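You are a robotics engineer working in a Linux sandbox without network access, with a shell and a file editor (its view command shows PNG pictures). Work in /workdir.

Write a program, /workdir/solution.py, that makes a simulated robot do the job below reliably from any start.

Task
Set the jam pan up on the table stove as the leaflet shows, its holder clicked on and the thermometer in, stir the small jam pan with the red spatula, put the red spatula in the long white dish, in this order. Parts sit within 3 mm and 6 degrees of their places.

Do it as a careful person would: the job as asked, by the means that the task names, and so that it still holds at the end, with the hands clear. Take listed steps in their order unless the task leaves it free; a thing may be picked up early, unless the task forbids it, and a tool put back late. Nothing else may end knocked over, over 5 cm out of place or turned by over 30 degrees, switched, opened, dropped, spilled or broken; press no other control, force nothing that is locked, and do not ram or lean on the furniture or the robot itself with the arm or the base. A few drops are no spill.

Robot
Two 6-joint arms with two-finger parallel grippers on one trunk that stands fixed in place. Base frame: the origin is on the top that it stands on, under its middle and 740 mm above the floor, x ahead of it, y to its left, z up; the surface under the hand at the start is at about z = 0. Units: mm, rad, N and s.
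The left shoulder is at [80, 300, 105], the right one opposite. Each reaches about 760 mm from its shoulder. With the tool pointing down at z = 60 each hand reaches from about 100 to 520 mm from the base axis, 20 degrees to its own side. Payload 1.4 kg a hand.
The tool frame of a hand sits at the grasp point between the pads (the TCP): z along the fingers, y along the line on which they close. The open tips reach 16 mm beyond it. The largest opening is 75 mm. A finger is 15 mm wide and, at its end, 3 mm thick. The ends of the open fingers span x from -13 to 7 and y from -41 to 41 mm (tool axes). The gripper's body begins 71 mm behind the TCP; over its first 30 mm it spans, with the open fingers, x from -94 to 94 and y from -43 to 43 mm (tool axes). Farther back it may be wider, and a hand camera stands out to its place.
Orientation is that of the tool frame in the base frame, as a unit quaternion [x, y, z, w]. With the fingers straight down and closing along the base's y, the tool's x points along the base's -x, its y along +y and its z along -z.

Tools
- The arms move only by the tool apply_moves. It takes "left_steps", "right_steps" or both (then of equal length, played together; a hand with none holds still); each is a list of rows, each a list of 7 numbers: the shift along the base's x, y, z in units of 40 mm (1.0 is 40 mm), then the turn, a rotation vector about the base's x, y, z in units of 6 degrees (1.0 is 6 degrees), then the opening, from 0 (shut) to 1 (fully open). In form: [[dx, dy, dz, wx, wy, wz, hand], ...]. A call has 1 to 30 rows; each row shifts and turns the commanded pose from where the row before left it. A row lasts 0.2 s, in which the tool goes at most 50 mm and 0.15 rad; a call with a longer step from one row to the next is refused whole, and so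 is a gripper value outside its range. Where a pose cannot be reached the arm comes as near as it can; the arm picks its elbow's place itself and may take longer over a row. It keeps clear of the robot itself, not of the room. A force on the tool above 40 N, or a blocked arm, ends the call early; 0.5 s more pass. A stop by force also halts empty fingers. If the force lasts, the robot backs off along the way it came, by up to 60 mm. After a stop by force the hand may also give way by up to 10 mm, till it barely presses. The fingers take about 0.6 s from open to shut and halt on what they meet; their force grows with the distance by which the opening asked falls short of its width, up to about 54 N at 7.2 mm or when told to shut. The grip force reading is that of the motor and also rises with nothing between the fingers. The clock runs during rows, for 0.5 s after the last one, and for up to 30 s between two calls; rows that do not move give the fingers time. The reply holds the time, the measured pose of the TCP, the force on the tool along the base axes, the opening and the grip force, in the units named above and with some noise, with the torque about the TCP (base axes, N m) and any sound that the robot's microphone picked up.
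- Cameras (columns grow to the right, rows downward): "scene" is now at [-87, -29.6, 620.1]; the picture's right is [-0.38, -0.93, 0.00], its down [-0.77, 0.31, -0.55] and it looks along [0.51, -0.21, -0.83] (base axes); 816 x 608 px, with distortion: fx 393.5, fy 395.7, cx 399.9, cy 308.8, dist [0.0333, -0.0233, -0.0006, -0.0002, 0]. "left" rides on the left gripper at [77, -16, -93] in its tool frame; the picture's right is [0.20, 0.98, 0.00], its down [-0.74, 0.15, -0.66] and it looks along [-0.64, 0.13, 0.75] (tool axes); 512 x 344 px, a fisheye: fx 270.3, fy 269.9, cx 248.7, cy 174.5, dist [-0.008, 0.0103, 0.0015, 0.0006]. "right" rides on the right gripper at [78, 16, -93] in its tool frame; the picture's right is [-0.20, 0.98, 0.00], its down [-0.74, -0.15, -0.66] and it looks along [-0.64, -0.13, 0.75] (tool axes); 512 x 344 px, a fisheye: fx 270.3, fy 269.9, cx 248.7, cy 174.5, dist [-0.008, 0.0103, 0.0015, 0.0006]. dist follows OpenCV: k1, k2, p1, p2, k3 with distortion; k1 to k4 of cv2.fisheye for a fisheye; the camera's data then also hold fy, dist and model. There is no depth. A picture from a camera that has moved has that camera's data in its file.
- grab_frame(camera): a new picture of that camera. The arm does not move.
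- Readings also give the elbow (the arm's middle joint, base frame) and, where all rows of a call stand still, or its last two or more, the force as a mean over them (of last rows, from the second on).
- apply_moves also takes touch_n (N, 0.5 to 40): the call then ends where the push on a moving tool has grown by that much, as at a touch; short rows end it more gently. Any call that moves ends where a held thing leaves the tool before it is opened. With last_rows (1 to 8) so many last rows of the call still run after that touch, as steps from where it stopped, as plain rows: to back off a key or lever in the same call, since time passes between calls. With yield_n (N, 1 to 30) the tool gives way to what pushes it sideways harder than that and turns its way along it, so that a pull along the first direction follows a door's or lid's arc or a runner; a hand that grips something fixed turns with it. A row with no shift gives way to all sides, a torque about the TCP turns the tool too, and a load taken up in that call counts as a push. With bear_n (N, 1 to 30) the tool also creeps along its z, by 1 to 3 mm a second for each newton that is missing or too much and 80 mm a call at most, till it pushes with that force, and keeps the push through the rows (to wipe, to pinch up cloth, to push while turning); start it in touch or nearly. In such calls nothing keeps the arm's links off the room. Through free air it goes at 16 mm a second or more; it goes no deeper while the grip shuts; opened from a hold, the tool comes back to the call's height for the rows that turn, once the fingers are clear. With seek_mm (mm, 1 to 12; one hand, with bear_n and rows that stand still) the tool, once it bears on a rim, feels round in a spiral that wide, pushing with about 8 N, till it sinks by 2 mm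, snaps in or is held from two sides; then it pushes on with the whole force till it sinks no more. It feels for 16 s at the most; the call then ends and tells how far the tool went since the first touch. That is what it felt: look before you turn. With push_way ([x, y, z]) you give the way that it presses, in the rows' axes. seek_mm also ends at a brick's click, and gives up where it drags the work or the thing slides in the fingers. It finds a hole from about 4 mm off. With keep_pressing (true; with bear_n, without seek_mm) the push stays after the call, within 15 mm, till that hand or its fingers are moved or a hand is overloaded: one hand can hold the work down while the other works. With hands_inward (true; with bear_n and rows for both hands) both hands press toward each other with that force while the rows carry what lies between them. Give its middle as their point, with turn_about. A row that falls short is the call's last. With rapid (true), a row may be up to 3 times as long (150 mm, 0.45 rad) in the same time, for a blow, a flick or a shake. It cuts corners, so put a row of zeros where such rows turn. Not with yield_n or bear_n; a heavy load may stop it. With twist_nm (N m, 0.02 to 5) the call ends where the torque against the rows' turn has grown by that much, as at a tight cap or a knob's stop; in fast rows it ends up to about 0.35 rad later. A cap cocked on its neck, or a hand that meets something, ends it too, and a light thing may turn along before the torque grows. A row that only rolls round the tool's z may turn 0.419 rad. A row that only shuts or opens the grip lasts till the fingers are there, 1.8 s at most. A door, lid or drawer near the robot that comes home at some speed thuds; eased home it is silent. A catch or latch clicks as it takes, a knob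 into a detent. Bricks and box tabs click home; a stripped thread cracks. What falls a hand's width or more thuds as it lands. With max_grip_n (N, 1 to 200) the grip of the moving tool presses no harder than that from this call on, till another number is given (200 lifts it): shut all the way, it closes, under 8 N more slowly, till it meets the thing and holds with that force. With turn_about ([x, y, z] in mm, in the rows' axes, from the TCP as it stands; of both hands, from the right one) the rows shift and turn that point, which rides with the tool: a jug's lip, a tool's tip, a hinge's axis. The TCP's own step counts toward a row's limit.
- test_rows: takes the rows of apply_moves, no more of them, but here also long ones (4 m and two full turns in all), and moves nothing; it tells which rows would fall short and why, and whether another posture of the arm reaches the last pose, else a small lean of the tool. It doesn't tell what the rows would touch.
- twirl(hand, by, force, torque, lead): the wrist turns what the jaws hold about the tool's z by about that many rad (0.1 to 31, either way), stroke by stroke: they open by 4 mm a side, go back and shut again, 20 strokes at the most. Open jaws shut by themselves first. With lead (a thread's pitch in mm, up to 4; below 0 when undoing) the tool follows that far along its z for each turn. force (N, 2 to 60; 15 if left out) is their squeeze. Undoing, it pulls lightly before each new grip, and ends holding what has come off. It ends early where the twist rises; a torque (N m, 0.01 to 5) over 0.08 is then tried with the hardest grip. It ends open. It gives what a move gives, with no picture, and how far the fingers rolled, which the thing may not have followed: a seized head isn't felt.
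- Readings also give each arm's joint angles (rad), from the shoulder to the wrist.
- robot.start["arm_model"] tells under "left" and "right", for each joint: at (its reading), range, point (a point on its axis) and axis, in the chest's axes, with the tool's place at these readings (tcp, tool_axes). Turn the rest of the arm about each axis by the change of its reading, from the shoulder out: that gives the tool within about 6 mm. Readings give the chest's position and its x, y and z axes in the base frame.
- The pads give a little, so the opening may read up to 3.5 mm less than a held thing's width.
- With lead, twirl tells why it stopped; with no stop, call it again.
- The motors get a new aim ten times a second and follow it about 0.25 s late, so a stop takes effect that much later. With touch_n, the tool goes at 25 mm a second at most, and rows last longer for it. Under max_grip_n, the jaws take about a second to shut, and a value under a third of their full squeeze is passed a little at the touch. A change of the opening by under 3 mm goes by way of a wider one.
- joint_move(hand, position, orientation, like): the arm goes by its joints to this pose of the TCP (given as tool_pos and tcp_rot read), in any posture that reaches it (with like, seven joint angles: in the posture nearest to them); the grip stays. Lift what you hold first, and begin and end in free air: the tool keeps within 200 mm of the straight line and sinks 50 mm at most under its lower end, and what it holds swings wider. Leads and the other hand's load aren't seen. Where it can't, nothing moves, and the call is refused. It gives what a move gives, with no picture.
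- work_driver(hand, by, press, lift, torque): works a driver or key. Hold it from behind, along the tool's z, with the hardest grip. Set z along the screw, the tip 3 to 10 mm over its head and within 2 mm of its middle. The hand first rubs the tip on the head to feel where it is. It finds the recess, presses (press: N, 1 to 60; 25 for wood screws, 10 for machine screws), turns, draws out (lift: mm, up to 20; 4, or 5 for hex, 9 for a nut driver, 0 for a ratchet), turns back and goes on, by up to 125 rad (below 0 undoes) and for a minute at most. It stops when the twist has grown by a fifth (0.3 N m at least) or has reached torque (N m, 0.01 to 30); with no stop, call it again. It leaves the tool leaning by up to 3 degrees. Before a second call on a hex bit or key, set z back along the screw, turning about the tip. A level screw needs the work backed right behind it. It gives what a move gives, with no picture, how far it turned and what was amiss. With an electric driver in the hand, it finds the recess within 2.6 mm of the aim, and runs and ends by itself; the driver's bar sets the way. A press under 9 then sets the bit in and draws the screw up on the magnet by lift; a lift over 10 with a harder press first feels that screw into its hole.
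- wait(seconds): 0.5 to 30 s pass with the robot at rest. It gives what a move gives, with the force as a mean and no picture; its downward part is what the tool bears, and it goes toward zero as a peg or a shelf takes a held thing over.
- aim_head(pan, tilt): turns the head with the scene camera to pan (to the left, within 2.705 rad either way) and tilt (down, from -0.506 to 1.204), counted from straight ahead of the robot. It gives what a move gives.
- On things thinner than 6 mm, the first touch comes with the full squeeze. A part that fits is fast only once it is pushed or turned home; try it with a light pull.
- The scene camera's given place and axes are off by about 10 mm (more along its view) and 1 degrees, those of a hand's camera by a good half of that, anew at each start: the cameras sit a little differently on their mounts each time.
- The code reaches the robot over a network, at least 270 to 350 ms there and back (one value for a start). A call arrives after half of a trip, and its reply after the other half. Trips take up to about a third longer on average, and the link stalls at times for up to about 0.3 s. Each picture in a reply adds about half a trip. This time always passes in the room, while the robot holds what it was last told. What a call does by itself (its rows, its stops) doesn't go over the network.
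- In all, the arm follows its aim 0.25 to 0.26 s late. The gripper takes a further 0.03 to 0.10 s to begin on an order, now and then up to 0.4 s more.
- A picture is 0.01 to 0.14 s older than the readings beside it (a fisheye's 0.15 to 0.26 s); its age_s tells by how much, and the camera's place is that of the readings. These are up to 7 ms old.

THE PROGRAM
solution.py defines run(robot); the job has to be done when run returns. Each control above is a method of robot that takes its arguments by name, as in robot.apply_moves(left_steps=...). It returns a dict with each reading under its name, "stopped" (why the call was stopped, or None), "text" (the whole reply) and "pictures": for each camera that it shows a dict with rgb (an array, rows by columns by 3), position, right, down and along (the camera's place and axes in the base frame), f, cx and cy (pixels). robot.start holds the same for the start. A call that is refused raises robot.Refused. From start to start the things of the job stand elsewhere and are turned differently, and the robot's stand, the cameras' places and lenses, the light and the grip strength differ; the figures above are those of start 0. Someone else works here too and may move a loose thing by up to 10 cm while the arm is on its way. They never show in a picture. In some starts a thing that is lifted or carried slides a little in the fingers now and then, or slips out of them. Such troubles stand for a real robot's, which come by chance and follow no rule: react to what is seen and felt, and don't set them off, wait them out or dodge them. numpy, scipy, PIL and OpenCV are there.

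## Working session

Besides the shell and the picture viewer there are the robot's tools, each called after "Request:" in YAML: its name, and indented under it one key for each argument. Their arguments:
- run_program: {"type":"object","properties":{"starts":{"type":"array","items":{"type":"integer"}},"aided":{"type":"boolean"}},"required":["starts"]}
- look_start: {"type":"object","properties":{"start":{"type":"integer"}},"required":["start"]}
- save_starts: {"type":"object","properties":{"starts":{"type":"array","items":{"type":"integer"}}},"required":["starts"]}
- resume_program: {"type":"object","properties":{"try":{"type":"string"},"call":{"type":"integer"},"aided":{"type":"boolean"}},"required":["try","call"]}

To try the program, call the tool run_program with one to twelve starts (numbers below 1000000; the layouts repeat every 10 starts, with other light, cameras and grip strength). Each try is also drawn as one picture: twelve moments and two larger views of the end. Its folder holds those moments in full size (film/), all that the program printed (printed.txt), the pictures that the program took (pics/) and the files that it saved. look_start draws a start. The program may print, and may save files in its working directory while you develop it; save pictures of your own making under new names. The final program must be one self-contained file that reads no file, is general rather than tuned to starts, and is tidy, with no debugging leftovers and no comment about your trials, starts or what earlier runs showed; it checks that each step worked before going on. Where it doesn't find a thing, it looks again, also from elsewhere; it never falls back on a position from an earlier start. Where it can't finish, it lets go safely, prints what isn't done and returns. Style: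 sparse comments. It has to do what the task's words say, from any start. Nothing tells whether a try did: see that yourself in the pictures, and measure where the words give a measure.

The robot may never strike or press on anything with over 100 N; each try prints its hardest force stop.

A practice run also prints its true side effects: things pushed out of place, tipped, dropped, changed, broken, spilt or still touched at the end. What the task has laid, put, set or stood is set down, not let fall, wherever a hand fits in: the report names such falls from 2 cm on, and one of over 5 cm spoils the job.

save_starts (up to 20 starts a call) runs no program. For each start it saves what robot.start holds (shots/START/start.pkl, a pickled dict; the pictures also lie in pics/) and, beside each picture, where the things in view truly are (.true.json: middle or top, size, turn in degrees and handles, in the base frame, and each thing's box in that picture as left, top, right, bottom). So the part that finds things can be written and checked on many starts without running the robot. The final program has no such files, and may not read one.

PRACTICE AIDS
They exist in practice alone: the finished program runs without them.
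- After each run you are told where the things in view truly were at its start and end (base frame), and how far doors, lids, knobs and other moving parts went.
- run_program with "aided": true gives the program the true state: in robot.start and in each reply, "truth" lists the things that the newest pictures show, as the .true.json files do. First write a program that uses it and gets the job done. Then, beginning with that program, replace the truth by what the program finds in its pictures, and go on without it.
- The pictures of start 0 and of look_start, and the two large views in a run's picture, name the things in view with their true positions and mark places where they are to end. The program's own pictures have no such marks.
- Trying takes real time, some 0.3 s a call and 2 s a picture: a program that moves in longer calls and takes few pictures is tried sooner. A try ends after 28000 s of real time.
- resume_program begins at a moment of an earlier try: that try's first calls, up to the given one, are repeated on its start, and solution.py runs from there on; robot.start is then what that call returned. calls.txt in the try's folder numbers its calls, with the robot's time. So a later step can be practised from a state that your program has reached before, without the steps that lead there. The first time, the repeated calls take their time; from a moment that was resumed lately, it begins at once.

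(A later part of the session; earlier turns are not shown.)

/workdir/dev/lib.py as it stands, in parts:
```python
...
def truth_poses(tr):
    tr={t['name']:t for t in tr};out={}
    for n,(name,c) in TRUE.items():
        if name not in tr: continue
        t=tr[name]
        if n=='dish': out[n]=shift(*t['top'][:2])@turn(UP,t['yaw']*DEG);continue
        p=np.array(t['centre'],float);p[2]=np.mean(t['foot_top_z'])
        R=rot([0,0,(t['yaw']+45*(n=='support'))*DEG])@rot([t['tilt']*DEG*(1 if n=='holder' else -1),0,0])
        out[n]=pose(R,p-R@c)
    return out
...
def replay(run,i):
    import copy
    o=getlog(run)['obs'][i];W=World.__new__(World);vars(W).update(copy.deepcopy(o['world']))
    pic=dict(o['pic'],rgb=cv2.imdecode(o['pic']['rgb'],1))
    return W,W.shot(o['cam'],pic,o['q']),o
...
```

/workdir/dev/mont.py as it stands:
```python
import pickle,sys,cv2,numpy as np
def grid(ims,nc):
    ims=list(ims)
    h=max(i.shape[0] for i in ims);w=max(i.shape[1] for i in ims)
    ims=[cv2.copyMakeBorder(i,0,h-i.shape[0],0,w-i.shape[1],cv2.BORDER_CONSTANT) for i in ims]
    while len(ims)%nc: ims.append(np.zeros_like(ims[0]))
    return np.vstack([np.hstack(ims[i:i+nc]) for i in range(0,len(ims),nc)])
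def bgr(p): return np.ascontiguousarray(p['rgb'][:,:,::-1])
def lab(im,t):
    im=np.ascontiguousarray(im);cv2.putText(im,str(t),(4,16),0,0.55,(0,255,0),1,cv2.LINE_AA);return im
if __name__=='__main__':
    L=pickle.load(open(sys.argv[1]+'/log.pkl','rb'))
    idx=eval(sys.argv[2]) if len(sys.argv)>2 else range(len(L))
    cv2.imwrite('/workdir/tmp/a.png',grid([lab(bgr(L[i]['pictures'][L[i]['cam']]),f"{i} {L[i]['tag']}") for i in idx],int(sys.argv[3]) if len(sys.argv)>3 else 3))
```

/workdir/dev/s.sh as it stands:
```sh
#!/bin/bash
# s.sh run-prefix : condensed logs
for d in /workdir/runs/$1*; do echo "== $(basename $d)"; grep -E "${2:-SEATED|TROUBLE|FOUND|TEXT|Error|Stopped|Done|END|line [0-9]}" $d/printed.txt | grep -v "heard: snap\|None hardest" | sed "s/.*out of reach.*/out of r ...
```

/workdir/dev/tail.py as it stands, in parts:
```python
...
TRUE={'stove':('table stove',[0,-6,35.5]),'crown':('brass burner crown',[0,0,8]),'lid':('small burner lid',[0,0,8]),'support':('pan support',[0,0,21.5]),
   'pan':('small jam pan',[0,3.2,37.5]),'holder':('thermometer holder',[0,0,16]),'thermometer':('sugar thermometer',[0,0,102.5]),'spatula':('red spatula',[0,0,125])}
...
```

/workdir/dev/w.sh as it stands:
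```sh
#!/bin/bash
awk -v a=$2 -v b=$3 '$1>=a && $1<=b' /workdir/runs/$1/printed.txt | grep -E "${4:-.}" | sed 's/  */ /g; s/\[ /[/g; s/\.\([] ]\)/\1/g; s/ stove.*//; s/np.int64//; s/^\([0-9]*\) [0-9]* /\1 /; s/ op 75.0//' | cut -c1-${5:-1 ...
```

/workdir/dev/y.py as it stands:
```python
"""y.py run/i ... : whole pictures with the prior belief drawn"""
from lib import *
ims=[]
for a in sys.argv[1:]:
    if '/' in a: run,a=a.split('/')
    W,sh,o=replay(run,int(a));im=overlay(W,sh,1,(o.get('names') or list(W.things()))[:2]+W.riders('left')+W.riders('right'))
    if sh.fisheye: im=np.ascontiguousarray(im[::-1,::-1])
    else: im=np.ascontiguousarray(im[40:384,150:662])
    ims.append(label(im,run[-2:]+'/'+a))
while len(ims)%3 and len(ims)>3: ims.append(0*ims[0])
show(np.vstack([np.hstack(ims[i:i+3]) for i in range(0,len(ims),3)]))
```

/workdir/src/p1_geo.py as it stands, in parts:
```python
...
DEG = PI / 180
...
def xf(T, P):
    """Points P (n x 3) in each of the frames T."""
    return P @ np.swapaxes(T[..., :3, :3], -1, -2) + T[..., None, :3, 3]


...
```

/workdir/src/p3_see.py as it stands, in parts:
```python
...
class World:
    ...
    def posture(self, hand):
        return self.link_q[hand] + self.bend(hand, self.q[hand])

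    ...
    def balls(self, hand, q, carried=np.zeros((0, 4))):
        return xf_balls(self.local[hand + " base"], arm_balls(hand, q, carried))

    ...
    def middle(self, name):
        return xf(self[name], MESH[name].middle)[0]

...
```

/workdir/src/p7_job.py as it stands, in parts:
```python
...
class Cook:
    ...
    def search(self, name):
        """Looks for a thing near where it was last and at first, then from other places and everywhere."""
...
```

Request:
run_program:
  starts: [180,181,183,184,186,189]
  aided: true

```text
start 180: the program ran to its end; ended at 1183 s after 594 calls; force stops 0; side effects: none; picture: runs/037_start180/film.png
truly, at the start (base frame, mm): table stove middle [329.0, -255.0, 36.0], turned 99.0 degrees; brass burner crown middle [354.0, -507.0, 18.0], turned -18.0 degrees; small burner lid middle [449.0, -503.0, 20.0], turned -178.0 degrees; pan support middle [218.0, 33.0, 32.0], turned -51.0 degrees; small jam pan middle [471.0, 72.0, 48.0], turned -91.0 degrees; sugar thermometer middle [368.0, -687.0, 28.0], turned -88.0 degrees; thermometer holder middle [246.0, -511.0, 40.0], turned -88.0 degrees; red spatula middle [358.0, -602.0, 28.0], turned -88.0 degrees; stove dish top [595.0, -630.0, 4.0], turned -90.0 degrees; blue t-shirt middle [354.0, 310.0, 32.0], its own corners (two of the hem, then the upper outer ends) [[350.0, 389.0, 1.0], [358.0, 317.0, 1.0], [256.0, 261.0, 1.0], [431.0, 365.0, 1.0]], the middle of its top edge [332.0, 226.0, 5.0], 20% lying open; tool board middle [367.0, -587.0, 20.0], turned -88.0 degrees; green jar cloth middle [628.0, 315.0, 15.0], its own corners [[594.0, 358.0, 3.0], [609.0, 224.0, 35.0], [683.0, 219.0, 10.0], [699.0, 363.0, 1.0]], 39% lying open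; pan board middle [379.0, 49.0, 5.0], turned -91.0 degrees; checked tea towel middle [330.0, -828.0, 26.0], its own corners [[342.0, -760.0, 1.0], [235.0, -794.0, 1.0], [270.0, -888.0, 1.0], [355.0, -780.0, 38.0]], 21% lying open
truly, at the end (base frame, mm): table stove middle [329.0, -255.0, 36.0], turned 99.0 degrees; pan support middle [323.0, -256.0, 78.0], turned -81.0 degrees; small jam pan middle [320.0, -256.0, 130.0], turned 99.0 degrees; sugar thermometer middle [263.0, -266.0, 199.0], turned -81.0 degrees; thermometer holder middle [257.0, -266.0, 167.0], turned 100.0 degrees; red spatula middle [596.0, -628.0, 9.0], turned 179.0 degrees; stove dish top [595.0, -630.0, 4.0], turned -90.0 degrees; pan board middle [379.0, 49.0, 5.0], turned -91.0 degrees; blue t-shirt middle [354.0, 310.0, 32.0], its own corners (two of the hem, then the upper outer ends) [[350.0, 389.0, 1.0], [358.0, 317.0, 1.0], [256.0, 261.0, 1.0], [431.0, 365.0, 1.0]], the middle of its top edge [332.0, 226.0, 5.0], 20% lying open; green jar cloth middle [628.0, 315.0, 15.0], its own corners [[594.0, 358.0, 3.0], [609.0, 224.0, 35.0], [683.0, 219.0, 10.0], [699.0, 363.0, 1.0]], 39% lying open; gift board middle [455.0, -70.0, 765.0], turned 0.0 degrees; raspberry jam middle [372.0, -110.0, 808.0], turned 7.0 degrees

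start 181: the program ran to its end; ended at 919 s after 459 calls; force stops 0; side effects: none; picture: runs/037_start181/film.png
truly, at the start (base frame, mm): table stove middle [273.0, 44.0, 36.0], turned 166.0 degrees; brass burner crown middle [347.0, -210.0, 18.0], turned -17.0 degrees; small burner lid middle [442.0, -206.0, 20.0], turned -177.0 degrees; pan support middle [257.0, 362.0, 32.0], turned 128.0 degrees; small jam pan middle [481.0, 385.0, 48.0], turned -90.0 degrees; sugar thermometer middle [362.0, -390.0, 28.0], turned -87.0 degrees; thermometer holder middle [239.0, -215.0, 40.0], turned -87.0 degrees; red spatula middle [351.0, -305.0, 28.0], turned -87.0 degrees; stove dish top [595.0, -330.0, 4.0], turned -90.0 degrees; tool board middle [360.0, -290.0, 20.0], turned -87.0 degrees; pan board middle [390.0, 360.0, 5.0], turned -90.0 degrees; long white dish middle [595.0, -330.0, 8.0], turned -90.0 degrees; checked tea towel middle [330.0, -528.0, 26.0], its own corners [[342.0, -460.0, 1.0], [235.0, -494.0, 1.0], [270.0, -588.0, 1.0], [355.0, -480.0, 38.0]], 21% lying open; blue t-shirt middle [354.0, 610.0, 32.0], its own corners (two of the hem, then the upper outer ends) [[350.0, 689.0, 1.0], [358.0, 617.0, 1.0], [256.0, 561.0, 1.0], [431.0, 665.0, 1.0]], the middle of its top edge [332.0, 526.0, 5.0], 20% lying open; table stove leaflet middle [670.0, 45.0, 133.0], turned -90.0 degrees; green jar cloth middle [628.0, 615.0, 15.0], its own corners [[594.0, 658.0, 3.0], [609.0, 524.0, 35.0], [683.0, 519.0, 10.0], [699.0, 663.0, 1.0]], 39% lying open
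truly, at the end (base frame, mm): table stove middle [273.0, 44.0, 36.0], turned 166.0 degrees; pan support middle [272.0, 37.0, 78.0], turned 77.0 degrees; small jam pan middle [271.0, 34.0, 130.0], turned 166.0 degrees; sugar thermometer middle [258.0, -24.0, 199.0], turned -14.0 degrees; thermometer holder middle [256.0, -29.0, 167.0], turned 167.0 degrees; red spatula middle [595.0, -330.0, 9.0], turned -1.0 degrees; stove dish top [595.0, -330.0, 4.0], turned -90.0 degrees; pan board middle [390.0, 360.0, 5.0], turned -90.0 degrees; blue t-shirt middle [354.0, 610.0, 32.0], its own corners (two of the hem, then the upper outer ends) [[350.0, 689.0, 1.0], [358.0, 617.0, 1.0], [256.0, 561.0, 1.0], [431.0, 665.0, 1.0]], the middle of its top edge [332.0, 526.0, 5.0], 20% lying open

start 183: the program ran to its end; ended at 909 s after 461 calls; force stops 0; side effects: none; picture: runs/037_start183/film.png
truly, at the start (base frame, mm): table stove middle [254.0, 44.0, 36.0], turned 174.0 degrees; brass burner crown middle [355.0, -200.0, 18.0], turned -20.0 degrees; small burner lid middle [450.0, -201.0, 20.0], turned 180.0 degrees; pan support middle [300.0, 322.0, 32.0], turned -91.0 degrees; small jam pan middle [476.0, 386.0, 48.0], turned -91.0 degrees; sugar thermometer middle [362.0, -380.0, 28.0], turned -90.0 degrees; thermometer holder middle [247.0, -200.0, 40.0], turned -90.0 degrees; red spatula middle [354.0, -295.0, 28.0], turned -90.0 degrees; stove dish top [595.0, -330.0, 4.0], turned -90.0 degrees; tool board middle [364.0, -280.0, 20.0], turned -90.0 degrees; pan board middle [385.0, 363.0, 5.0], turned -91.0 degrees; long white dish middle [595.0, -330.0, 8.0], turned -90.0 degrees; checked tea towel middle [330.0, -528.0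, 26.0], its own corners [[342.0, -460.0, 1.0], [235.0, -494.0, 1.0], [270.0, -588.0, 1.0], [355.0, -480.0, 38.0]], 21% lying open; blue t-shirt middle [354.0, 610.0, 32.0], its own corners (two of the hem, then the upper outer ends) [[350.0, 689.0, 1.0], [358.0, 617.0, 1.0], [256.0, 561.0, 1.0], [431.0, 665.0, 1.0]], the middle of its top edge [332.0, 526.0, 5.0], 20% lying open; table stove leaflet middle [670.0, 45.0, 133.0], turned -90.0 degrees; green jar cloth middle [628.0, 615.0, 15.0], its own corners [[594.0, 658.0, 3.0], [609.0, 524.0, 35.0], [683.0, 519.0, 10.0], [699.0, 663.0, 1.0]], 39% lying open
truly, at the end (base frame, mm): table stove middle [254.0, 44.0, 36.0], turned 174.0 degrees; pan support middle [252.0, 39.0, 78.0], turned -96.0 degrees; small jam pan middle [252.0, 36.0, 130.0], turned 175.0 degrees; sugar thermometer middle [247.0, -23.0, 199.0], turned -5.0 degrees; thermometer holder middle [246.0, -28.0, 167.0], turned 175.0 degrees; red spatula middle [596.0, -329.0, 9.0], turned -180.0 degrees; stove dish top [595.0, -330.0, 4.0], turned -90.0 degrees; pan board middle [385.0, 363.0, 5.0], turned -91.0 degrees; tool board middle [364.0, -280.0, 20.0], turned -90.0 degrees; blue t-shirt middle [354.0, 610.0, 32.0], its own corners (two of the hem, then the upper outer ends) [[350.0, 689.0, 1.0], [358.0, 617.0, 1.0], [256.0, 561.0, 1.0], [431.0, 665.0, 1.0]], the middle of its top edge [332.0, 526.0, 5.0], 20% lying open; checked tea towel middle [330.0, -528.0, 26.0], its own corners [[342.0, -460.0, 1.0], [235.0, -494.0, 1.0], [270.0, -588.0, 1.0], [355.0, -480.0, 38.0]], 21% lying open; long white dish middle [595.0, -330.0, 8.0], turned -90.0 degrees

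start 184: the program ran to its end; ended at 1309 s after 653 calls; force stops 0; side effects: none; picture: runs/037_start184/film.png
truly, at the start (base frame, mm): table stove middle [383.0, -242.0, 36.0], turned -75.0 degrees; brass burner crown middle [363.0, -504.0, 18.0], turned -19.0 degrees; small burner lid middle [458.0, -503.0, 20.0], turned -179.0 degrees; pan support middle [253.0, 75.0, 32.0], turned 9.0 degrees; small jam pan middle [481.0, 85.0, 48.0], turned -90.0 degrees; sugar thermometer middle [372.0, -684.0, 28.0], turned -89.0 degrees; thermometer holder middle [255.0, -505.0, 40.0], turned -89.0 degrees; red spatula middle [364.0, -599.0, 28.0], turned -89.0 degrees; stove dish top [595.0, -630.0, 4.0], turned -90.0 degrees; blue t-shirt middle [353.0, 310.0, 32.0], its own corners (two of the hem, then the upper outer ends) [[350.0, 389.0, 1.0], [358.0, 317.0, 1.0], [256.0, 261.0, 1.0], [431.0, 365.0, 1.0]], the middle of its top edge [332.0, 226.0, 5.0], 20% lying open; tool board middle [374.0, -584.0, 20.0], turned -89.0 degrees; green jar cloth middle [628.0, 315.0, 15.0], its own corners [[594.0, 358.0, 3.0], [609.0, 224.0, 35.0], [683.0, 219.0, 10.0], [699.0, 363.0, 1.0]], 39% lying open; pan board middle [390.0, 60.0, 5.0], turned -90.0 degrees; checked tea towel middle [330.0, -828.0, 26.0], its own corners [[342.0, -760.0, 1.0], [235.0, -794.0, 1.0], [270.0, -888.0, 1.0], [355.0, -780.0, 38.0]], 21% lying open
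truly, at the end (base frame, mm): table stove middle [383.0, -242.0, 36.0], turned -75.0 degrees; pan support middle [388.0, -241.0, 78.0], turned -75.0 degrees; small jam pan middle [394.0, -240.0, 130.0], turned -75.0 degrees; sugar thermometer middle [450.0, -225.0, 199.0], turned 104.0 degrees; thermometer holder middle [456.0, -224.0, 167.0], turned -75.0 degrees; red spatula middle [601.0, -626.0, 9.0], turned 1.0 degrees; stove dish top [595.0, -630.0, 4.0], turned -90.0 degrees; pan board middle [390.0, 60.0, 5.0], turned -90.0 degrees; blue t-shirt middle [354.0, 310.0, 32.0], its own corners (two of the hem, then the upper outer ends) [[350.0, 389.0, 1.0], [358.0, 317.0, 1.0], [256.0, 261.0, 1.0], [431.0, 365.0, 1.0]], the middle of its top edge [332.0, 226.0, 5.0], 20% lying open; tool board middle [374.0, -584.0, 20.0], turned -90.0 degrees

start 186: the program ran to its end; ended at 1445 s after 695 calls; force stops 0; side effects: none; picture: runs/037_start186/film.png
truly, at the start (base frame, mm): table stove middle [385.0, -279.0, 36.0], turned -81.0 degrees; brass burner crown middle [357.0, -496.0, 18.0], turned -22.0 degrees; small burner lid middle [452.0, -499.0, 20.0], turned 178.0 degrees; pan support middle [249.0, 91.0, 32.0], turned 14.0 degrees; small jam pan middle [481.0, 85.0, 48.0], turned -90.0 degrees; sugar thermometer middle [358.0, -676.0, 28.0], turned -92.0 degrees; thermometer holder middle [249.0, -493.0, 40.0], turned -92.0 degrees; red spatula middle [354.0, -591.0, 28.0], turned -92.0 degrees; stove dish top [595.0, -630.0, 4.0], turned -90.0 degrees; blue t-shirt middle [353.0, 310.0, 32.0], its own corners (two of the hem, then the upper outer ends) [[350.0, 389.0, 1.0], [358.0, 317.0, 1.0], [256.0, 261.0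, 1.0], [431.0, 365.0, 1.0]], the middle of its top edge [332.0, 226.0, 5.0], 20% lying open; tool board middle [364.0, -576.0, 20.0], turned -92.0 degrees; green jar cloth middle [628.0, 315.0, 15.0], its own corners [[594.0, 358.0, 3.0], [609.0, 224.0, 35.0], [683.0, 219.0, 10.0], [699.0, 363.0, 1.0]], 39% lying open; pan board middle [390.0, 60.0, 5.0], turned -90.0 degrees; checked tea towel middle [330.0, -828.0, 26.0], its own corners [[342.0, -760.0, 1.0], [235.0, -794.0, 1.0], [270.0, -888.0, 1.0], [355.0, -780.0, 38.0]], 21% lying open
truly, at the end (base frame, mm): table stove middle [385.0, -279.0, 36.0], turned -81.0 degrees; pan support middle [392.0, -278.0, 78.0], turned -81.0 degrees; small jam pan middle [396.0, -277.0, 130.0], turned -82.0 degrees; sugar thermometer middle [454.0, -269.0, 199.0], turned 98.0 degrees; thermometer holder middle [460.0, -269.0, 167.0], turned -82.0 degrees; red spatula middle [601.0, -627.0, 9.0], turned 1.0 degrees; stove dish top [595.0, -630.0, 4.0], turned -90.0 degrees; pan board middle [402.0, 59.0, 5.0], turned -91.0 degrees; blue t-shirt middle [354.0, 310.0, 32.0], its own corners (two of the hem, then the upper outer ends) [[350.0, 389.0, 1.0], [358.0, 317.0, 1.0], [256.0, 261.0, 1.0], [431.0, 365.0, 1.0]], the middle of its top edge [332.0, 226.0, 5.0], 20% lying open

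start 189: the program ran to its end; ended at 1192 s after 566 calls; force stops 0; side effects: none; picture: runs/037_start189/film.png
truly, at the start (base frame, mm): table stove middle [376.0, -256.0, 36.0], turned -97.0 degrees; brass burner crown middle [365.0, -495.0, 18.0], turned -20.0 degrees; small burner lid middle [460.0, -495.0, 20.0], turned 180.0 degrees; pan support middle [241.0, 77.0, 32.0], turned -157.0 degrees; small jam pan middle [468.0, 75.0, 48.0], turned -91.0 degrees; sugar thermometer middle [373.0, -675.0, 28.0], turned -90.0 degrees; thermometer holder middle [257.0, -495.0, 40.0], turned -90.0 degrees; red spatula middle [365.0, -590.0, 28.0], turned -90.0 degrees; stove dish top [595.0, -630.0, 4.0], turned -90.0 degrees; blue t-shirt middle [353.0, 310.0, 32.0], its own corners (two of the hem, then the upper outer ends) [[350.0, 389.0, 1.0], [358.0, 317.0, 1.0], [256.0, 261.0, 1.0], [431.0, 365.0, 1.0]], the middle of its top edge [332.0, 226.0, 5.0], 20% lying open; green jar cloth middle [628.0, 315.0, 15.0], its own corners [[594.0, 358.0, 3.0], [609.0, 224.0, 35.0], [683.0, 219.0, 10.0], [699.0, 363.0, 1.0]], 39% lying open; pan board middle [376.0, 51.0, 5.0], turned -91.0 degrees; table stove leaflet middle [670.0, -227.0, 133.0], turned -89.0 degrees; tool board middle [375.0, -575.0, 20.0], turned -90.0 degrees; long white dish middle [595.0, -630.0, 8.0], turned -90.0 degrees
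truly, at the end (base frame, mm): table stove middle [376.0, -256.0, 36.0], turned -97.0 degrees; pan support middle [382.0, -258.0, 78.0], turned 174.0 degrees; small jam pan middle [386.0, -257.0, 130.0], turned -96.0 degrees; sugar thermometer middle [444.0, -263.0, 199.0], turned -100.0 degrees; thermometer holder middle [450.0, -264.0, 167.0], turned -96.0 degrees; red spatula middle [597.0, -630.0, 9.0], turned 0.0 degrees; stove dish top [595.0, -630.0, 4.0], turned -90.0 degrees; tool board middle [375.0, -575.0, 20.0], turned -90.0 degrees; pan board middle [376.0, 51.0, 5.0], turned -91.0 degrees; blue t-shirt middle [354.0, 310.0, 32.0], its own corners (two of the hem, then the upper outer ends) [[350.0, 389.0, 1.0], [358.0, 317.0, 1.0], [256.0, 261.0, 1.0], [431.0, 365.0, 1.0]], the middle of its top edge [332.0, 226.0, 5.0], 20% lying open; checked tea towel middle [330.0, -828.0, 26.0], its own corners [[342.0, -760.0, 1.0], [235.0, -794.0, 1.0], [270.0, -888.0, 1.0], [355.0, -780.0, 38.0]], 21% lying open; green jar cloth middle [628.0, 315.0, 15.0], its own corners [[594.0, 358.0, 3.0], [609.0, 224.0, 35.0], [683.0, 219.0, 10.0], [699.0, 363.0, 1.0]], 39% lying open; long white dish middle [595.0, -630.0, 8.0], turned -90.0 degrees
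```

```bash
cd /workdir/dev; ./s.sh 037 "TROUBLE|FOUND\?|TEXT|Error|Stopped|Done|line [0-9]" | cut -c1-120
```

```text
== 037_start180
33 TROUBLE INJECTED crown
41 FOUND? [350 -507 19] tilt 1 TRUE [354, -508, 18] -15.0 0 [10, 26] cpu 3
79 TROUBLE INJECTED lid
87 FOUND? [406 -470 17] tilt 1 TRUE [411, -469, 18] -178.0 0 [10, 26] cpu 2
94 TROUBLE the lid is not where it was
99 FOUND? [375 -516 18] tilt 1 TRUE [380, -515, 18] -179.0 0 [10, 26] cpu 2
out of reach
212 TROUBLE INJECTED holder
220 FOUND? [240 -513 39] tilt 7 TRUE [245, -510, 39] -88.0 7 [21, 57] cpu 5
360 TROUBLE INJECTED thermometer
368 FOUND? [354 -685 28] tilt 90 TRUE [361, -682, 29] -92.0 89 [21, 37] cpu 3
383 TROUBLE INJECTED thermometer
396 FOUND? [334 -645 17] tilt 89 TRUE [340, -646, 15] -87.0 89 [8, 23] cpu 13
469 TROUBLE INJECTED spatula
492 FOUND? [348 -531 32] tilt 97 TRUE [353, -530, 30] -90.0 97 [9, 52] cpu 36
Done: the stove is set up, the jam is stirred and the spatula lies in the dish.
== 037_start181
28 TROUBLE INJECTED crown
46 FOUND? [355 -210 18] tilt 1 TRUE [347, -210, 18] -18.0 0 [10, 26] cpu 16
93 TROUBLE INJECTED lid
101 FOUND? [450 -206 19] tilt 1 TRUE [441, -206, 20] -177.0 0 [12, 28] cpu 2
199 TROUBLE INJECTED holder
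218 FOUND? [333 -130 17] tilt 1 TRUE [327, -130, 16] -5.0 0 [0, 32] cpu 27
311 TROUBLE INJECTED thermometer
319 FOUND? [370 -390 27] tilt 90 TRUE [362, -389, 28] -87.0 90 [22, 34] cpu 6
334 TROUBLE INJECTED thermometer
342 FOUND? [354 -346 16] tilt 90 TRUE [345, -347, 15] -87.0 89 [8, 23] cpu 5
399 TROUBLE INJECTED spatula
407 FOUND? [365 -305 28] tilt 90 TRUE [356, -305, 28] -87.0 91 [22, 35] cpu 5
Done: the stove is set up, the jam is stirred and the spatula lies in the dish.
== 037_start183
29 TROUBLE INJECTED crown
42 FOUND? [349 -204 18] tilt 1 TRUE [355, -201, 18] -20.0 0 [10, 26] cpu 9
83 TROUBLE INJECTED lid
91 FOUND? [399 -169 16] tilt 1 TRUE [403, -166, 18] 176.0 0 [10, 26] cpu 2
210 TROUBLE INJECTED holder
218 FOUND? [241 -185 45] tilt 18 TRUE [243, -183, 47] -90.0 18 [27, 66] cpu 5
303 TROUBLE INJECTED thermometer
311 FOUND? [363 -383 28] tilt 92 TRUE [362, -381, 28] -90.0 90 [22, 34] cpu 6
327 TROUBLE INJECTED thermometer
335 FOUND? [350 -302 38] tilt 90 TRUE [349, -300, 38] -87.0 90 [32, 44] cpu 5
390 TROUBLE INJECTED spatula
408 FOUND? [333 -253 22] tilt 92 TRUE [338, -251, 21] -92.0 92 [4, 38] cpu 33
Done: the stove is set up, the jam is stirred and the spatula lies in the dish.
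== 037_start184
31 TROUBLE INJECTED crown
39 FOUND? [363 -443 14] tilt 18 TRUE [366, -440, 17] -18.0 20 [-2, 37] cpu 3
71 TROUBLE INJECTED lid
79 FOUND? [421 -416 6] tilt 1 TRUE [425, -413, 8] -180.0 0 [0, 16] cpu 2
185 TROUBLE INJECTED holder
193 FOUND? [250 -504 39] tilt 8 TRUE [254, -503, 39] -89.0 7 [21, 57] cpu 5
262 TROUBLE INJECTED thermometer
280 FOUND? [366 -645 21] tilt 90 TRUE [368, -644, 21] 90.0 89 [7, 34] cpu 26
280 TROUBLE the thermometer cannot be brought to its place with any grasp
285 FOUND? [368 -645 20] tilt 90 TRUE [368, -644, 21] 90.0 89 [7, 34] cpu 5
300 TROUBLE INJECTED thermometer
308 FOUND? [373 -649 16] tilt 88 TRUE [369, -645, 21] 90.0 89 [7, 35] cpu 5
456 TROUBLE the thermometer is not where it was
545 TROUBLE INJECTED spatula
564 FOUND? [362 -596 29] tilt 91 TRUE [363, -595, 29] -88.0 91 [22, 35] cpu 34
Done: the stove is set up, the jam is stirred and the spatula lies in the dish.
== 037_start186
29 TROUBLE INJECTED crown
47 FOUND? [357 -502 16] tilt 1 TRUE [357, -498, 18] -23.0 0 [10, 26] cpu 14
80 TROUBLE INJECTED lid
88 FOUND? [441 -456 17] tilt 1 TRUE [443, -451, 18] 178.0 0 [10, 26] cpu 1
195 TROUBLE INJECTED holder
203 FOUND? [125 -515 20] tilt 89 TRUE [123, -512, 16] -83.0 90 [-7, 38] cpu 4
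238 TROUBLE the right hand does not get to its aim
246 TROUBLE the right hand does not get to its aim
258 TROUBLE the right hand does not get to its aim
266 TROUBLE the right hand does not get to its aim
354 TROUBLE INJECTED thermometer
362 FOUND? [382 -638 18] tilt 90 TRUE [380, -631, 21] 89.0 89 [7, 34] cpu 4
362 TROUBLE the thermometer cannot be brought to its place with any grasp
372 FOUND? [384 -635 17] tilt 90 TRUE [380, -631, 21] 89.0 89 [7, 34] cpu 17
389 TROUBLE INJECTED thermometer
397 FOUND? [387 -637 15] tilt 90 TRUE [384, -636, 15] 85.0 89 [8, 23] cpu 5
570 TEXT None heard: thud
570 TROUBLE INJECTED spatula
588 FOUND? [362 -542 21] tilt 92 TRUE [360, -539, 20] -89.0 91 [5, 35] cpu 28
599 TROUBLE the spatula is not where it was
630 FOUND? [360 -524 22] tilt 91 TRUE [359, -522, 20] -83.0 92 [5, 35] cpu 66
Done: the stove is set up, the jam is stirred and the spatula lies in the dish.
== 037_start189
27 FOUND? [367 -672 27] tilt 90 TRUE [373, -675, 28] -90.0 90 [22, 34] cpu 10
38 TROUBLE INJECTED crown
58 FOUND? [372 -481 18] tilt 1 TRUE [377, -484, 18] -20.0 0 [10, 26] cpu 12
95 TROUBLE INJECTED lid
103 FOUND? [411 -471 16] tilt 1 TRUE [416, -473, 18] 178.0 0 [10, 26] cpu 2
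107 TROUBLE the lid is not where it was
122 FOUND? [318 -505 16] tilt 1 TRUE [322, -507, 18] 178.0 0 [10, 26] cpu 7
228 TROUBLE INJECTED holder
236 FOUND? [251 -495 39] tilt 8 TRUE [256, -494, 39] -90.0 7 [21, 57] cpu 4
297 TROUBLE INJECTED thermometer
315 FOUND? [357 -676 28] tilt 90 TRUE [361, -679, 29] -91.0 89 [21, 37] cpu 23
329 TROUBLE INJECTED thermometer
337 FOUND? [364 -672 27] tilt 91 TRUE [366, -675, 28] -91.0 90 [22, 34] cpu 3
459 TROUBLE INJECTED spatula
478 FOUND? [370 -530 18] tilt 90 TRUE [376, -534, 15] -87.0 90 [9, 20] cpu 31
Done: the stove is set up, the jam is stirred and the spatula lies in the dish.
```

```bash
cd /workdir/dev; ./w.sh 037_start186 203 285 "PLAN|TROUBLE|grip|steer" 100;  ./w.sh 037_start186 228 246 . 100; echo; ./w.sh 037_start184 308 545 "PLAN|TROUBLE|grip|steer|SEATED" 100; echo;  ./w.sh 037_start186 397 560 "PLAN|TROUBLE|steer|SEATED" 100
```

```text
203 PLAN holder ('take', 'right', (99))
208 steer 2 calls [0.2 0.2 0.2 -0 0.2 -0.1]
212 steer 2 calls [0.4 -0.1 -0.1 -0 0.3 0.2]
213 grip right (0, 200) 27.1 59.0
215 PLAN holder ('rest', 'right', (211))
221 steer 2 calls [-0.5 0.3 -0.5 -0.1 -0.1 0.1]
224 grip right (47.1,) 47.2 0.0
226 PLAN holder ('take', 'right', (6))
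231 steer 2 calls [1 0.8 -0.8 0.1 -0.3 0.2]
238 steer 7 calls [5.6 1.1 30.1 -0.1 -0.3 0.2]
238 TROUBLE the right hand does not get to its aim
238 PLAN holder ('take', 'right', (6))
243 steer 3 calls [-2.3 -1.1 -0.7 -0 -0.4 -0 ]
246 steer 3 calls [-1.1 -1.7 24 -0.1 -0.3 0.2]
246 TROUBLE the right hand does not get to its aim
246 PLAN holder ('take', 'right', (6))
250 steer 2 calls [-1.2 -0.2 -1 0.1 -0.1 -0 ]
258 steer 8 calls [0.2 -2 27.7 -0.1 -0.5 0.6]
258 TROUBLE the right hand does not get to its aim
258 PLAN holder ('take', 'right', (6))
262 steer 2 calls [-0.4 0.2 -1 -0 0 0.1]
266 steer 4 calls [-1.2 0.1 24.3 -0.1 0.1 0.2]
266 TROUBLE the right hand does not get to its aim
266 PLAN holder ('take', 'right', (7))
270 steer 2 calls [0.4 0.9 0.5 -0.5 0.2 0.1]
275 steer 5 calls [-1 -0.3 -0.5 0.1 -0.2 0.1]
276 grip right (0, 200) 35.2 58.6
278 PLAN holder ('rest', 'right', (258))
282 steer 2 calls [-0.2 2.3 -0.4 -0.3 0.2 -0.2]
285 grip right (55.2,) 55.2 0.1
228 go r 18 [285 107 74] off [0.6 2.4 1.6] F [1 -6 0] op 58.2
229 see#91 right holde 1.43/1.00 d1.2
230 go r 4 [307 99 52] off [0.8 0.5 -1.2] F [1 6 -1] op 58.2
231 see#92 right holde 1.32/1.00 d0.7
231 steer 2 calls [1 0.8 -0.8 0.1 -0.3 0.2]
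232 go r 3 [318 99 47] off [-6.7 5.8 9 ] F [-3 4 5] op 58.0
233 go r 2 [319 100 46] off [-6.1 6.3 8.7] F [-6 3 9] op 57.9
234 go r 2 [320 99 45] off [-5.6 5.8 7.6] F [-7 -2 11] op 57.8
235 go r 2 [327 98 45] off [1.5 4 7.1] F [-5 4 12] op 58.0
236 see#93 right holde 1.27/1.00 d7.6
237 go r 2 [327 98 44] off [-5.5 5.5 7.4] F [-9 4 14] op 58.0
238 go r 4 [307 100 51] off [0.1 0.8 -0.8] F [0 -6 0] op 58.2
238 steer 7 calls [5.6 1.1 30.1 -0.1 -0.3 0.2]
238 TROUBLE the right hand does not get to its aim
238 PLAN holder ('take', 'right', (6))
239 go r 2 [291 104 73] off [-0.7 1.6 0.8] F [0 0 -2] op 58.2
240 see#94 right holde 1.48/1.00 d1.4
241 go r 4 [315 99 55] off [0.5 1.2 2.1] F [1 6 -1] op 58.2
242 go r 5 [315 96 54] off [0.6 -1.5 1.2] F [0 -7 -1] op 58.2
243 see#95 right holde 1.32/1.00 d1.1
243 steer 3 calls [-2.3 -1.1 -0.7 -0 -0.4 -0 ]
244 go r 3 [324 96 47] off [-8.3 3.6 10.1] F [-5 2 10] op 57.8
245 go r 2 [325 97 46] off [-6.9 4.2 8.8] F [-8 1 12] op 57.8
246 go r 2 [315 95 53] off [-0.8 -0.5 -1.2] F [0 -1 -2] op 58.2
246 steer 3 calls [-1.1 -1.7 24 -0.1 -0.3 0.2]
246 TROUBLE the right hand does not get to its aim
246 PLAN holder ('take', 'right', (6))

308 PLAN thermometer ('take', 'right', (205))
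313 steer 3 calls [-0.4 -0.6 1.3 0 0 -0.1]
316 steer 1 calls [-0.3 0.4 -1 -0 0.3 0 ]
317 grip right (0, 25) 31.3 25.6
319 PLAN thermometer ('pass', 'right', (41))
326 steer 3 calls [0.6 -0.3 0.5 0.2 -0.1 -0.1]
331 steer 5 calls [0.2 0.2 0.2 0 0.2 0.4]
332 grip left (0, 25) 27.8 25.5
333 grip right (51.3,) 51.3 0.0
335 PLAN thermometer ('pass', 'left', (198))
341 steer 2 calls [1.6 1.2 1 0.1 0.3 0 ]
344 steer 3 calls [-0.5 0.3 -0.3 -0.2 -0.1 0.1]
345 grip right (0, 25) 31.6 25.9
346 grip left (47.8,) 47.8 0.1
348 PLAN thermometer ('finish', 'right', (0))
363 steer 6 calls [-0.7 -0.3 1 -0.4 0.1 0.1]
379 steer 4 calls [0.1 0.1 0.3 -0.1 0.1 -0.1]
395 steer 4 calls [-1.1 0.8 -0.9 -0.2 -0.3 0 ]
421 steer 6 calls [0 0.1 -0.1 0.2 -0.3 -0.1]
444 steer 12 calls [-0.4 0.3 -0.3 -0.4 -0.1 -0.2]
456 TROUBLE the thermometer is not where it was
457 grip right (0, 25) 31.3 25.3
460 PLAN thermometer ('pass', 'right', (80))
467 steer 3 calls [-0.8 -0.4 -0.9 -0.2 -0.2 0.2]
470 steer 3 calls [-0 0.7 0.8 0.3 -0.1 -0.5]
471 grip left (0, 25) 27.8 25.5
472 grip right (51.3,) 51.3 0.0
474 PLAN thermometer ('pass', 'left', (196))
482 steer 4 calls [-2.2 -0.1 1.6 0.3 0.1 0 ]
489 steer 7 calls [0.8 -0.1 0.9 0.2 -0.3 0.2]
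490 grip right (0, 25) 30.4 25.3
491 grip left (47.8,) 47.8 0.1
493 PLAN thermometer ('finish', 'right', (0))
507 steer 5 calls [0.6 -0.2 -0.9 -0.5 -0.2 0 ]
514 grip right (49.9,) 49.9 0.0
517 SEATED thermometer True [-0.6 -0.3 -1.7] [-0.3 0.4 -0.2] TRUE [-0.6 0.3] yaw 179 tilt 0 z [96.0,
524 SEATED pan False [0.5 0.9 -0.2] [0.1 -0 -0.1] TRUE [0.9 1.9] yaw 0 tilt 0 z [92.0, 167.0]
532 SEATED pan True [0.2 0.9 -0.1] [0.1 0 -0.2] TRUE [0.9 1.9] yaw 0 tilt 0 z [92.0, 167.0]
532 PLAN spatula ('take', 'right', (70))
538 steer 4 calls [-0.6 -0.4 0.8 0.1 0.1 0.1]
540 steer 2 calls [-0.2 -0.6 -0.1 0 -0 0.4]
541 grip right (0, 200) 19.4 53.0
545 grip right (25.4,) 25.5 0.1
545 TROUBLE INJECTED spatula

397 PLAN thermometer ('take', 'right', (207))
403 steer 4 calls [1 -1.1 0.3 -0.1 0.4 0.3]
408 steer 3 calls [-0.5 -1.3 0.1 -0 -0.1 0.1]
411 PLAN thermometer ('pass', 'right', (80))
419 steer 4 calls [0.8 -1.9 -0.9 0.5 0.2 0.3]
421 steer 2 calls [0.6 0.3 0.9 -0.1 -0.6 -0.2]
425 PLAN thermometer ('pass', 'left', (194))
431 steer 2 calls [-1.8 0.2 -0.1 -0.2 -0.4 -0.2]
437 steer 6 calls [-0.4 -0.3 0.5 0 0.1 -0.2]
441 PLAN thermometer ('finish', 'right', (0))
464 steer 13 calls [-0.9 0.3 0.1 0 0.1 -0 ]
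474 SEATED thermometer True [-0.8 1 -1.3] [-0.1 0.1 -0.2] TRUE [-0.8 1.4] yaw 178 tilt 0 z [96.0, 30
481 SEATED pan False [1.2 1.4 -0.2] [0.1 0 0.6] TRUE [0.9 2.8] yaw 0 tilt 0 z [92.0, 167.0]
481 PLAN pan ('take', 'right', (71))
486 steer 3 calls [1.8 1.2 0.3 -0.3 0.3 -0.1]
489 steer 3 calls [-0.1 -0.2 0.1 -0 0.1 -0.3]
492 PLAN pan ('finish', 'right', (0))
504 steer 4 calls [-0.7 0.4 -0.4 -0 -0.2 -0.1]
511 SEATED pan True [-1.1 1 -0.2] [0 -0 -0] TRUE [-2.2 2.3] yaw 0 tilt 0 z [92.0, 167.0]
518 SEATED pan False [-1.5 1.2 -0.3] [-0.1 0 0 ] TRUE [-2.2 2.3] yaw 0 tilt 0 z [92.0, 167.0]
518 PLAN pan ('take', 'right', (71))
522 steer 2 calls [-0.4 -2 1.3 0.8 -0.4 -0.2]
524 steer 2 calls [0.2 0.5 -0.6 -0.1 -0.1 0.2]
527 PLAN pan ('finish', 'right', (0))
540 steer 4 calls [-0.1 0.5 0 -0.1 -0 -0.1]
550 steer 6 calls [0.3 -0.1 0.3 -0.3 -0.1 0.1]
557 SEATED pan True [1 0.7 0.5] [0.1 0.1 -0.5] TRUE [-0.3 2 ] yaw -1 tilt 0 z [92.0, 167.0]
557 PLAN spatula ('take', 'right', (70))
```

```bash
cd /workdir/dev; ./w.sh 037_start184 335 400 "see#|grip|steer" 100 | head -32; cat > pe.py <<'E'
import re,glob,sys,numpy as np
E=[];F=[]
for d in sorted(d for p in sys.argv[1:] for d in glob.glob('/workdir/runs/'+p+'*')):
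    last=None
    for l in open(d+'/printed.txt'):
        m=re.search(r'SEATED pan (\w+) \[(.*?)\].*TRUE \[(.*?)\]',l)
        if m: last=[np.array(m.group(i).split(),float)[:2] for i in (2,3)]
    if last: F.append([int(d[-1]),*last[0],*last[1]])
F=np.array(F);np.set_printoptions(precision=2,suppress=True,linewidth=200)
print(len(F),'est',np.sort(np.hypot(F[:,1],F[:,2]))[::-1][:12],'true',np.sort(np.hypot(F[:,3],F[:,4]))[::-1][:12])
for k in range(10):
    e=(F[:,3:]-F[:,1:3])[F[:,0]==k];print(k,len(e),e.mean(0),e.std(0))
E
python pe.py 027 028 029 030 031 033 036 037
```

```text
335 see#135 left therm 0.47/0.75 d2.2
339 see#136 right therm 0.95/0.48 d2.9
341 see#137 right therm 0.84/0.48 d1.4
341 steer 2 calls [1.6 1.2 1 0.1 0.3 0 ]
344 see#138 right therm 0.87/0.50 d0.3
344 steer 3 calls [-0.5 0.3 -0.3 -0.2 -0.1 0.1]
345 grip right (0, 25) 31.6 25.9
346 grip left (47.8,) 47.8 0.1
348 see#139 right therm 0.74/0.40 d2.9
351 see#140 scene therm 0.54/0.68 d2.6 holde 1.07/0.97 d0.2
353 see#141 left therm 0.60/0.90 d1.6 holde 1.21/1.00 d1.5
354 see#142 right therm -- holde --
356 see#143 left therm 1.14/0.40 d4.2 holde 1.15/0.91 d1.6
357 see#144 right therm -- holde --
362 see#145 left holde 1.10/0.86 d0.9 therm 1.07/0.49 d1.4
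363 see#146 right holde -- therm --
363 steer 6 calls [-0.7 -0.3 1 -0.4 0.1 0.1]
365 see#147 left holde 1.13/0.75 d0.2 therm 1.01/0.57 d1.3
366 see#148 right holde -- therm 0.41/0.41 d0.8
368 see#149 scene therm 0.53/0.67 d4.4 holde 0.98/0.95 d0.3
370 see#150 left therm 0.61/0.71 d2.0 holde 1.24/0.97 d1.7
371 see#151 right therm 0.44/0.41 d1.4 holde --
374 see#152 left therm 0.68/0.94 d4.9 holde 0.79/0.76 d1.3
375 see#153 right therm 0.43/0.41 d0.3 holde --
378 see#154 left holde 0.88/0.77 d0.8 therm 0.70/0.91 d0.6
379 see#155 right holde -- therm 0.46/0.41 d0.2
379 steer 4 calls [0.1 0.1 0.3 -0.1 0.1 -0.1]
381 see#156 left holde 0.78/0.66 d0.4 therm 0.72/0.92 d0.7
382 see#157 right holde -- therm 0.47/0.41 d0.4
384 see#158 scene therm 0.45/0.71 d2.1 holde 0.97/0.95 d0.1
387 see#159 left therm 0.63/0.91 d1.2 holde 1.18/0.96 d0.8
388 see#160 right therm 0.44/0.41 d1.1 holde --
38 est [2.25 2.04 1.79 1.71 1.61 1.58 1.58 1.42 1.34 1.3  1.3  1.17] true [2.65 2.32 2.1  2.02 1.61 1.56 1.56 1.43 1.43 1.41 1.41 1.39]
0 5 [ 0.76 -0.48] [0.34 0.29]
1 4 [-0.32  0.3 ] [0.08 0.34]
2 3 [-0.17 -0.2 ] [0.25 0.28]
3 3 [-0.47  0.17] [0.33 0.45]
4 4 [0.2 0.8] [0.19 0.28]
5 3 [ 0.43 -0.6 ] [0.48 0.36]
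6 4 [-0.3   0.82] [0.51 0.3 ]
7 5 [ 0.2  -0.64] [0.4  0.29]
8 3 [ 0.23 -0.1 ] [0.73 0.28]
9 4 [-0.28  0.23] [0.44 0.29]
```

```bash
cd /workdir/dev; python y.py 037_start184/128 135 138 139 141 143 037_start186/91 92 93
```

```text
(no output)
```

View /workdir/tmp/a.png

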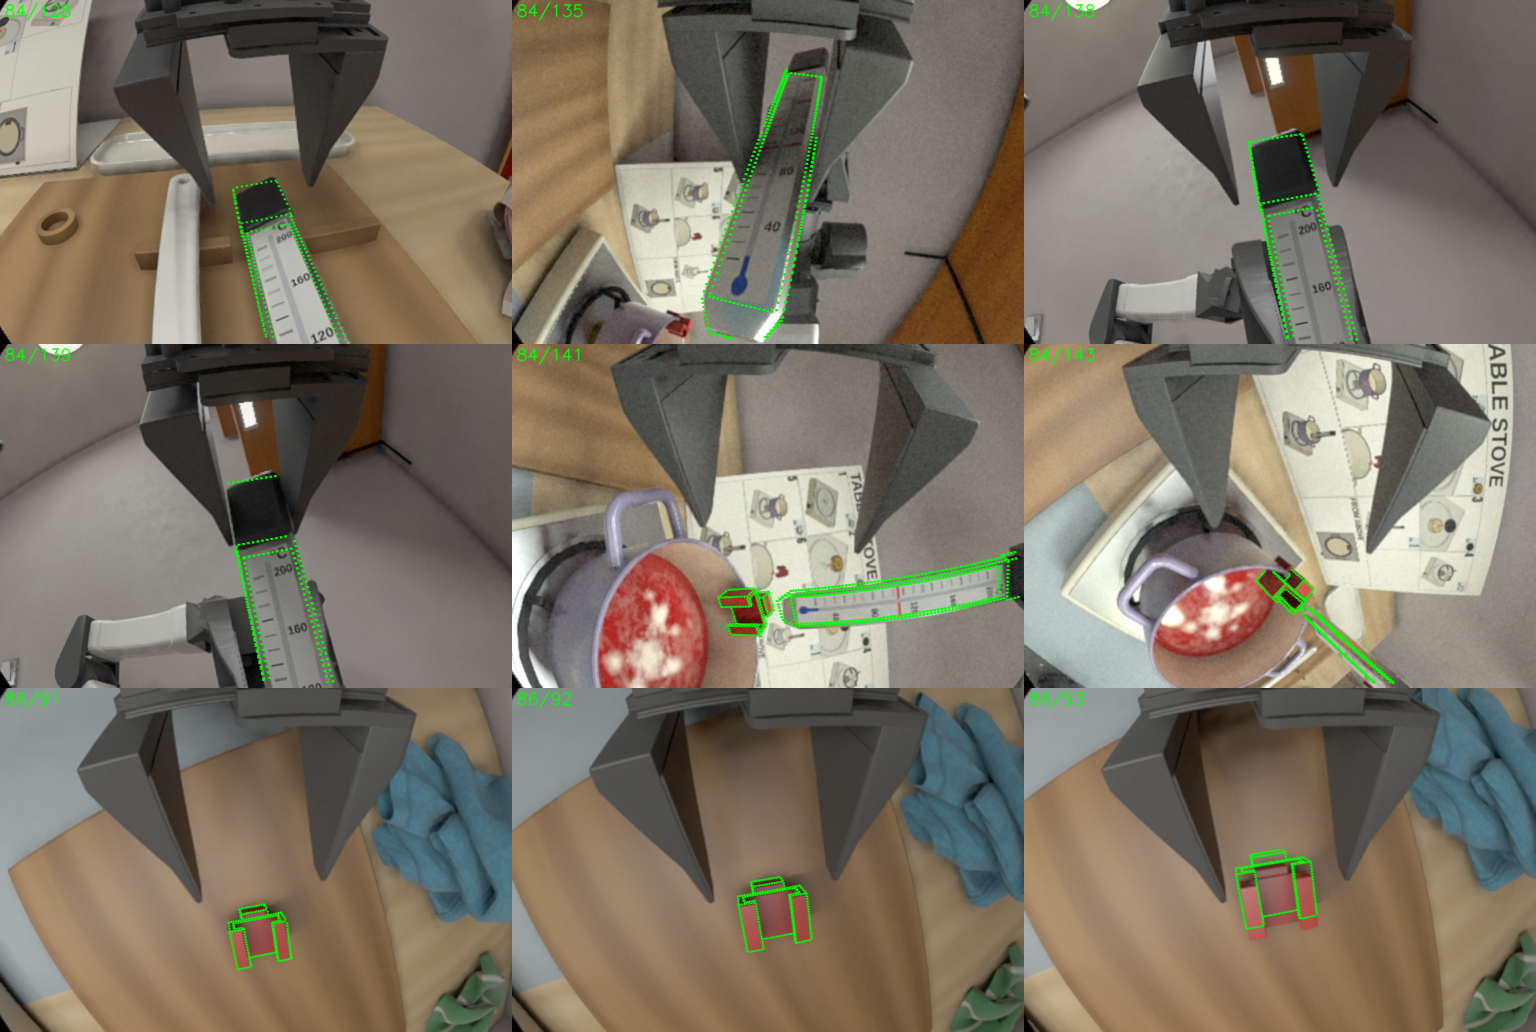

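```bash
cd /workdir/dev; cat > t4.py <<'E'
from lib import *
for i in (91,93,95,98):
    W,sh,o=replay('037_start186',i);t={t['name']:t for t in o['truth']};T=W['right']
    h=t['thermometer holder']
    print(i,T[:3,3].round(1),'z',T[:3,2].round(2),'y',T[:3,1].round(2),'holder',W.middle('holder').round(1),W['holder'][2,:3].round(2),h['centre'],h['tilt'],h['foot_top_z'],t['pan board']['centre'])
    print('   corner',xf(T,np.array([(-94,0,-71.),(-94,0,-59),(-82,0,-71),(-5.8,0,14.8)]))[:,2].round(1),'balls',(lambda b:(b[:,2]-b[:,3]).min().round(1))(W.balls('right',W.posture('right'))[3:]))
for i in (127,128,129,130,131,132,133,134,135,136,137,138,139,140,142,144,146,150,153,156):
    W,sh,o=replay('037_start184',i);t={t['name']:t for t in o['truth']};h=t['sugar thermometer'];T=W['thermometer'];p=W.parent['thermometer']
    print(i,o['cam'],p,'roll in hand %.0f'%(np.arcsin(W.local['thermometer'][1,1])/DEG),'heading %.0f'%(np.arctan2(T[1,0],T[0,0])/DEG),'x.z %.2f'%T[2,0],h['yaw'],h['tilt'],h['foot_top_z'],W.opening.get(p))
E
python t4.py; sed -n '189,213p' ../src/p1_geo.py
```

```text
91 [284.7 107.5  74.3] z [ 0.74 -0.19 -0.65] y [-0.26 -0.96 -0.01] holder [340.5  90.5  24.8] [ 0.01 -1.   -0.  ] [337.0, 95.0, 24.0] 90 [10.0, 38.0] [390.0, 60.0, 5.0]
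   corner [49.  41.2 58.1 60.3] balls 50.0
93 [326.6  97.6  44.6] z [ 0.75 -0.17 -0.64] y [-0.26 -0.97 -0.04] holder [340.4  89.7  24.9] [ 0.01 -1.   -0.  ] [344.0, 94.0, 24.0] 90 [10.0, 38.0] [396.0, 59.0, 5.0]
   corner [18.2 10.5 27.4 30.7] balls 18.3
95 [314.8  95.8  54.3] z [ 0.74 -0.19 -0.64] y [-0.26 -0.97 -0.01] holder [347.9  88.5  24.2] [ 0.01 -1.    0.  ] [344.0, 94.0, 24.0] 90 [10.0, 38.0] [396.0, 59.0, 5.0]
   corner [27.4 19.7 36.6 40.4] balls 28.7
98 [332.5  96.7  43.7] z [ 0.74 -0.18 -0.64] y [-0.26 -0.97 -0.03] holder [347.5  88.6  24.7] [ 0.01 -1.    0.  ] [350.0, 95.0, 24.0] 90 [10.0, 38.0] [402.0, 59.0, 5.0]
   corner [17.7  9.9 26.8 29.7] balls 18.0
127 right None roll in hand -6 heading -90 x.z 0.10 90.0 89 [7.0, 35.0] None
128 right None roll in hand -5 heading -90 x.z 0.09 90.0 89 [7.0, 35.0] None
129 right None roll in hand -5 heading -90 x.z 0.10 90.0 89 [7.0, 35.0] None
130 right right roll in hand -0 heading -90 x.z 0.09 90.0 89 [38.0, 63.0] 31.3
131 left right roll in hand 0 heading -65 x.z -1.00 114.0 90 [266.0, 300.0] 31.3
132 left right roll in hand 0 heading -69 x.z -1.00 114.0 90 [265.0, 299.0] 31.3
133 left right roll in hand 0 heading -71 x.z -1.00 114.0 90 [265.0, 299.0] 31.3
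134 left right roll in hand 0 heading -69 x.z -1.00 114.0 90 [265.0, 298.0] 31.3
135 left left roll in hand 0 heading -68 x.z -1.00 114.0 90 [264.0, 298.0] 27.8
136 right left roll in hand 0 heading 9 x.z -0.14 168.0 19 [115.0, 318.0] 27.8
137 right left roll in hand 0 heading 9 x.z -0.14 168.0 20 [115.0, 318.0] 27.8
138 right left roll in hand 0 heading 9 x.z -0.14 168.0 20 [115.0, 318.0] 27.8
139 right right roll in hand 0 heading 9 x.z -0.15 168.0 20 [114.0, 317.0] 31.6
140 scene right roll in hand 0 heading -74 x.z -0.01 84.0 0 [202.0, 407.0] 31.6
142 right right roll in hand -1 heading -76 x.z -0.00 84.0 0 [203.0, 408.0] 31.6
144 right right roll in hand -1 heading -75 x.z -0.01 84.0 1 [204.0, 409.0] 31.6
146 right right roll in hand -1 heading -75 x.z -0.00 85.0 0 [190.0, 395.0] 31.6
150 left right roll in hand -2 heading -75 x.z 0.00 86.0 3 [191.0, 397.0] 31.6
153 right right roll in hand -4 heading -77 x.z -0.00 86.0 3 [192.0, 398.0] 31.6
156 left right roll in hand -4 heading -74 x.z 0.01 89.0 3 [183.0, 388.0] 31.6
def arm_balls(hand, q, carried):
    """Balls (x, y, z, radius) that cover an arm, followed by those that its tool carries."""
    frames = link_frames(hand, q)
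    groups = [(1, np.array([(0, 0, z, 38) for z in (0, 55, 110, 165, 215)] + [(0, 0, 264, 50)])),
              (2, np.array([(45, 0, 50, 50), (100, 0, 60, 42), (150, 0, 60, 40), (200, 0, 60, 40), (245, 0, 60, 42)])),
              (3, np.array([(35, 0, 0, 36), (74, 0, 40, 40)])), (6, np.r_[palm_balls(hand), carried])]
    return np.concatenate([xf_balls(frames[i], balls) for i, balls in groups], -2)


def dots(P):
    return np.concatenate([P, 0 * P[..., :1]], -1)


def xf_balls(T, balls):
    centres = xf(T, balls[..., :3])
    return np.concatenate([centres, np.broadcast_to(balls[..., 3:], centres[..., :1].shape)], -1)


def ball_gap(a, b):
    """The least distance between two sets of balls."""
    p, q = a[..., :3], np.swapaxes(b[..., :3], -1, -2)
    squares = np.sum(p * p, -1, keepdims=True) + np.sum(q * q, -2, keepdims=True) - 2 * p @ q
    return (np.abs(squares) ** 0.5 - a[..., 3:] - b[..., None, :, 3]).min((-1, -2))
```

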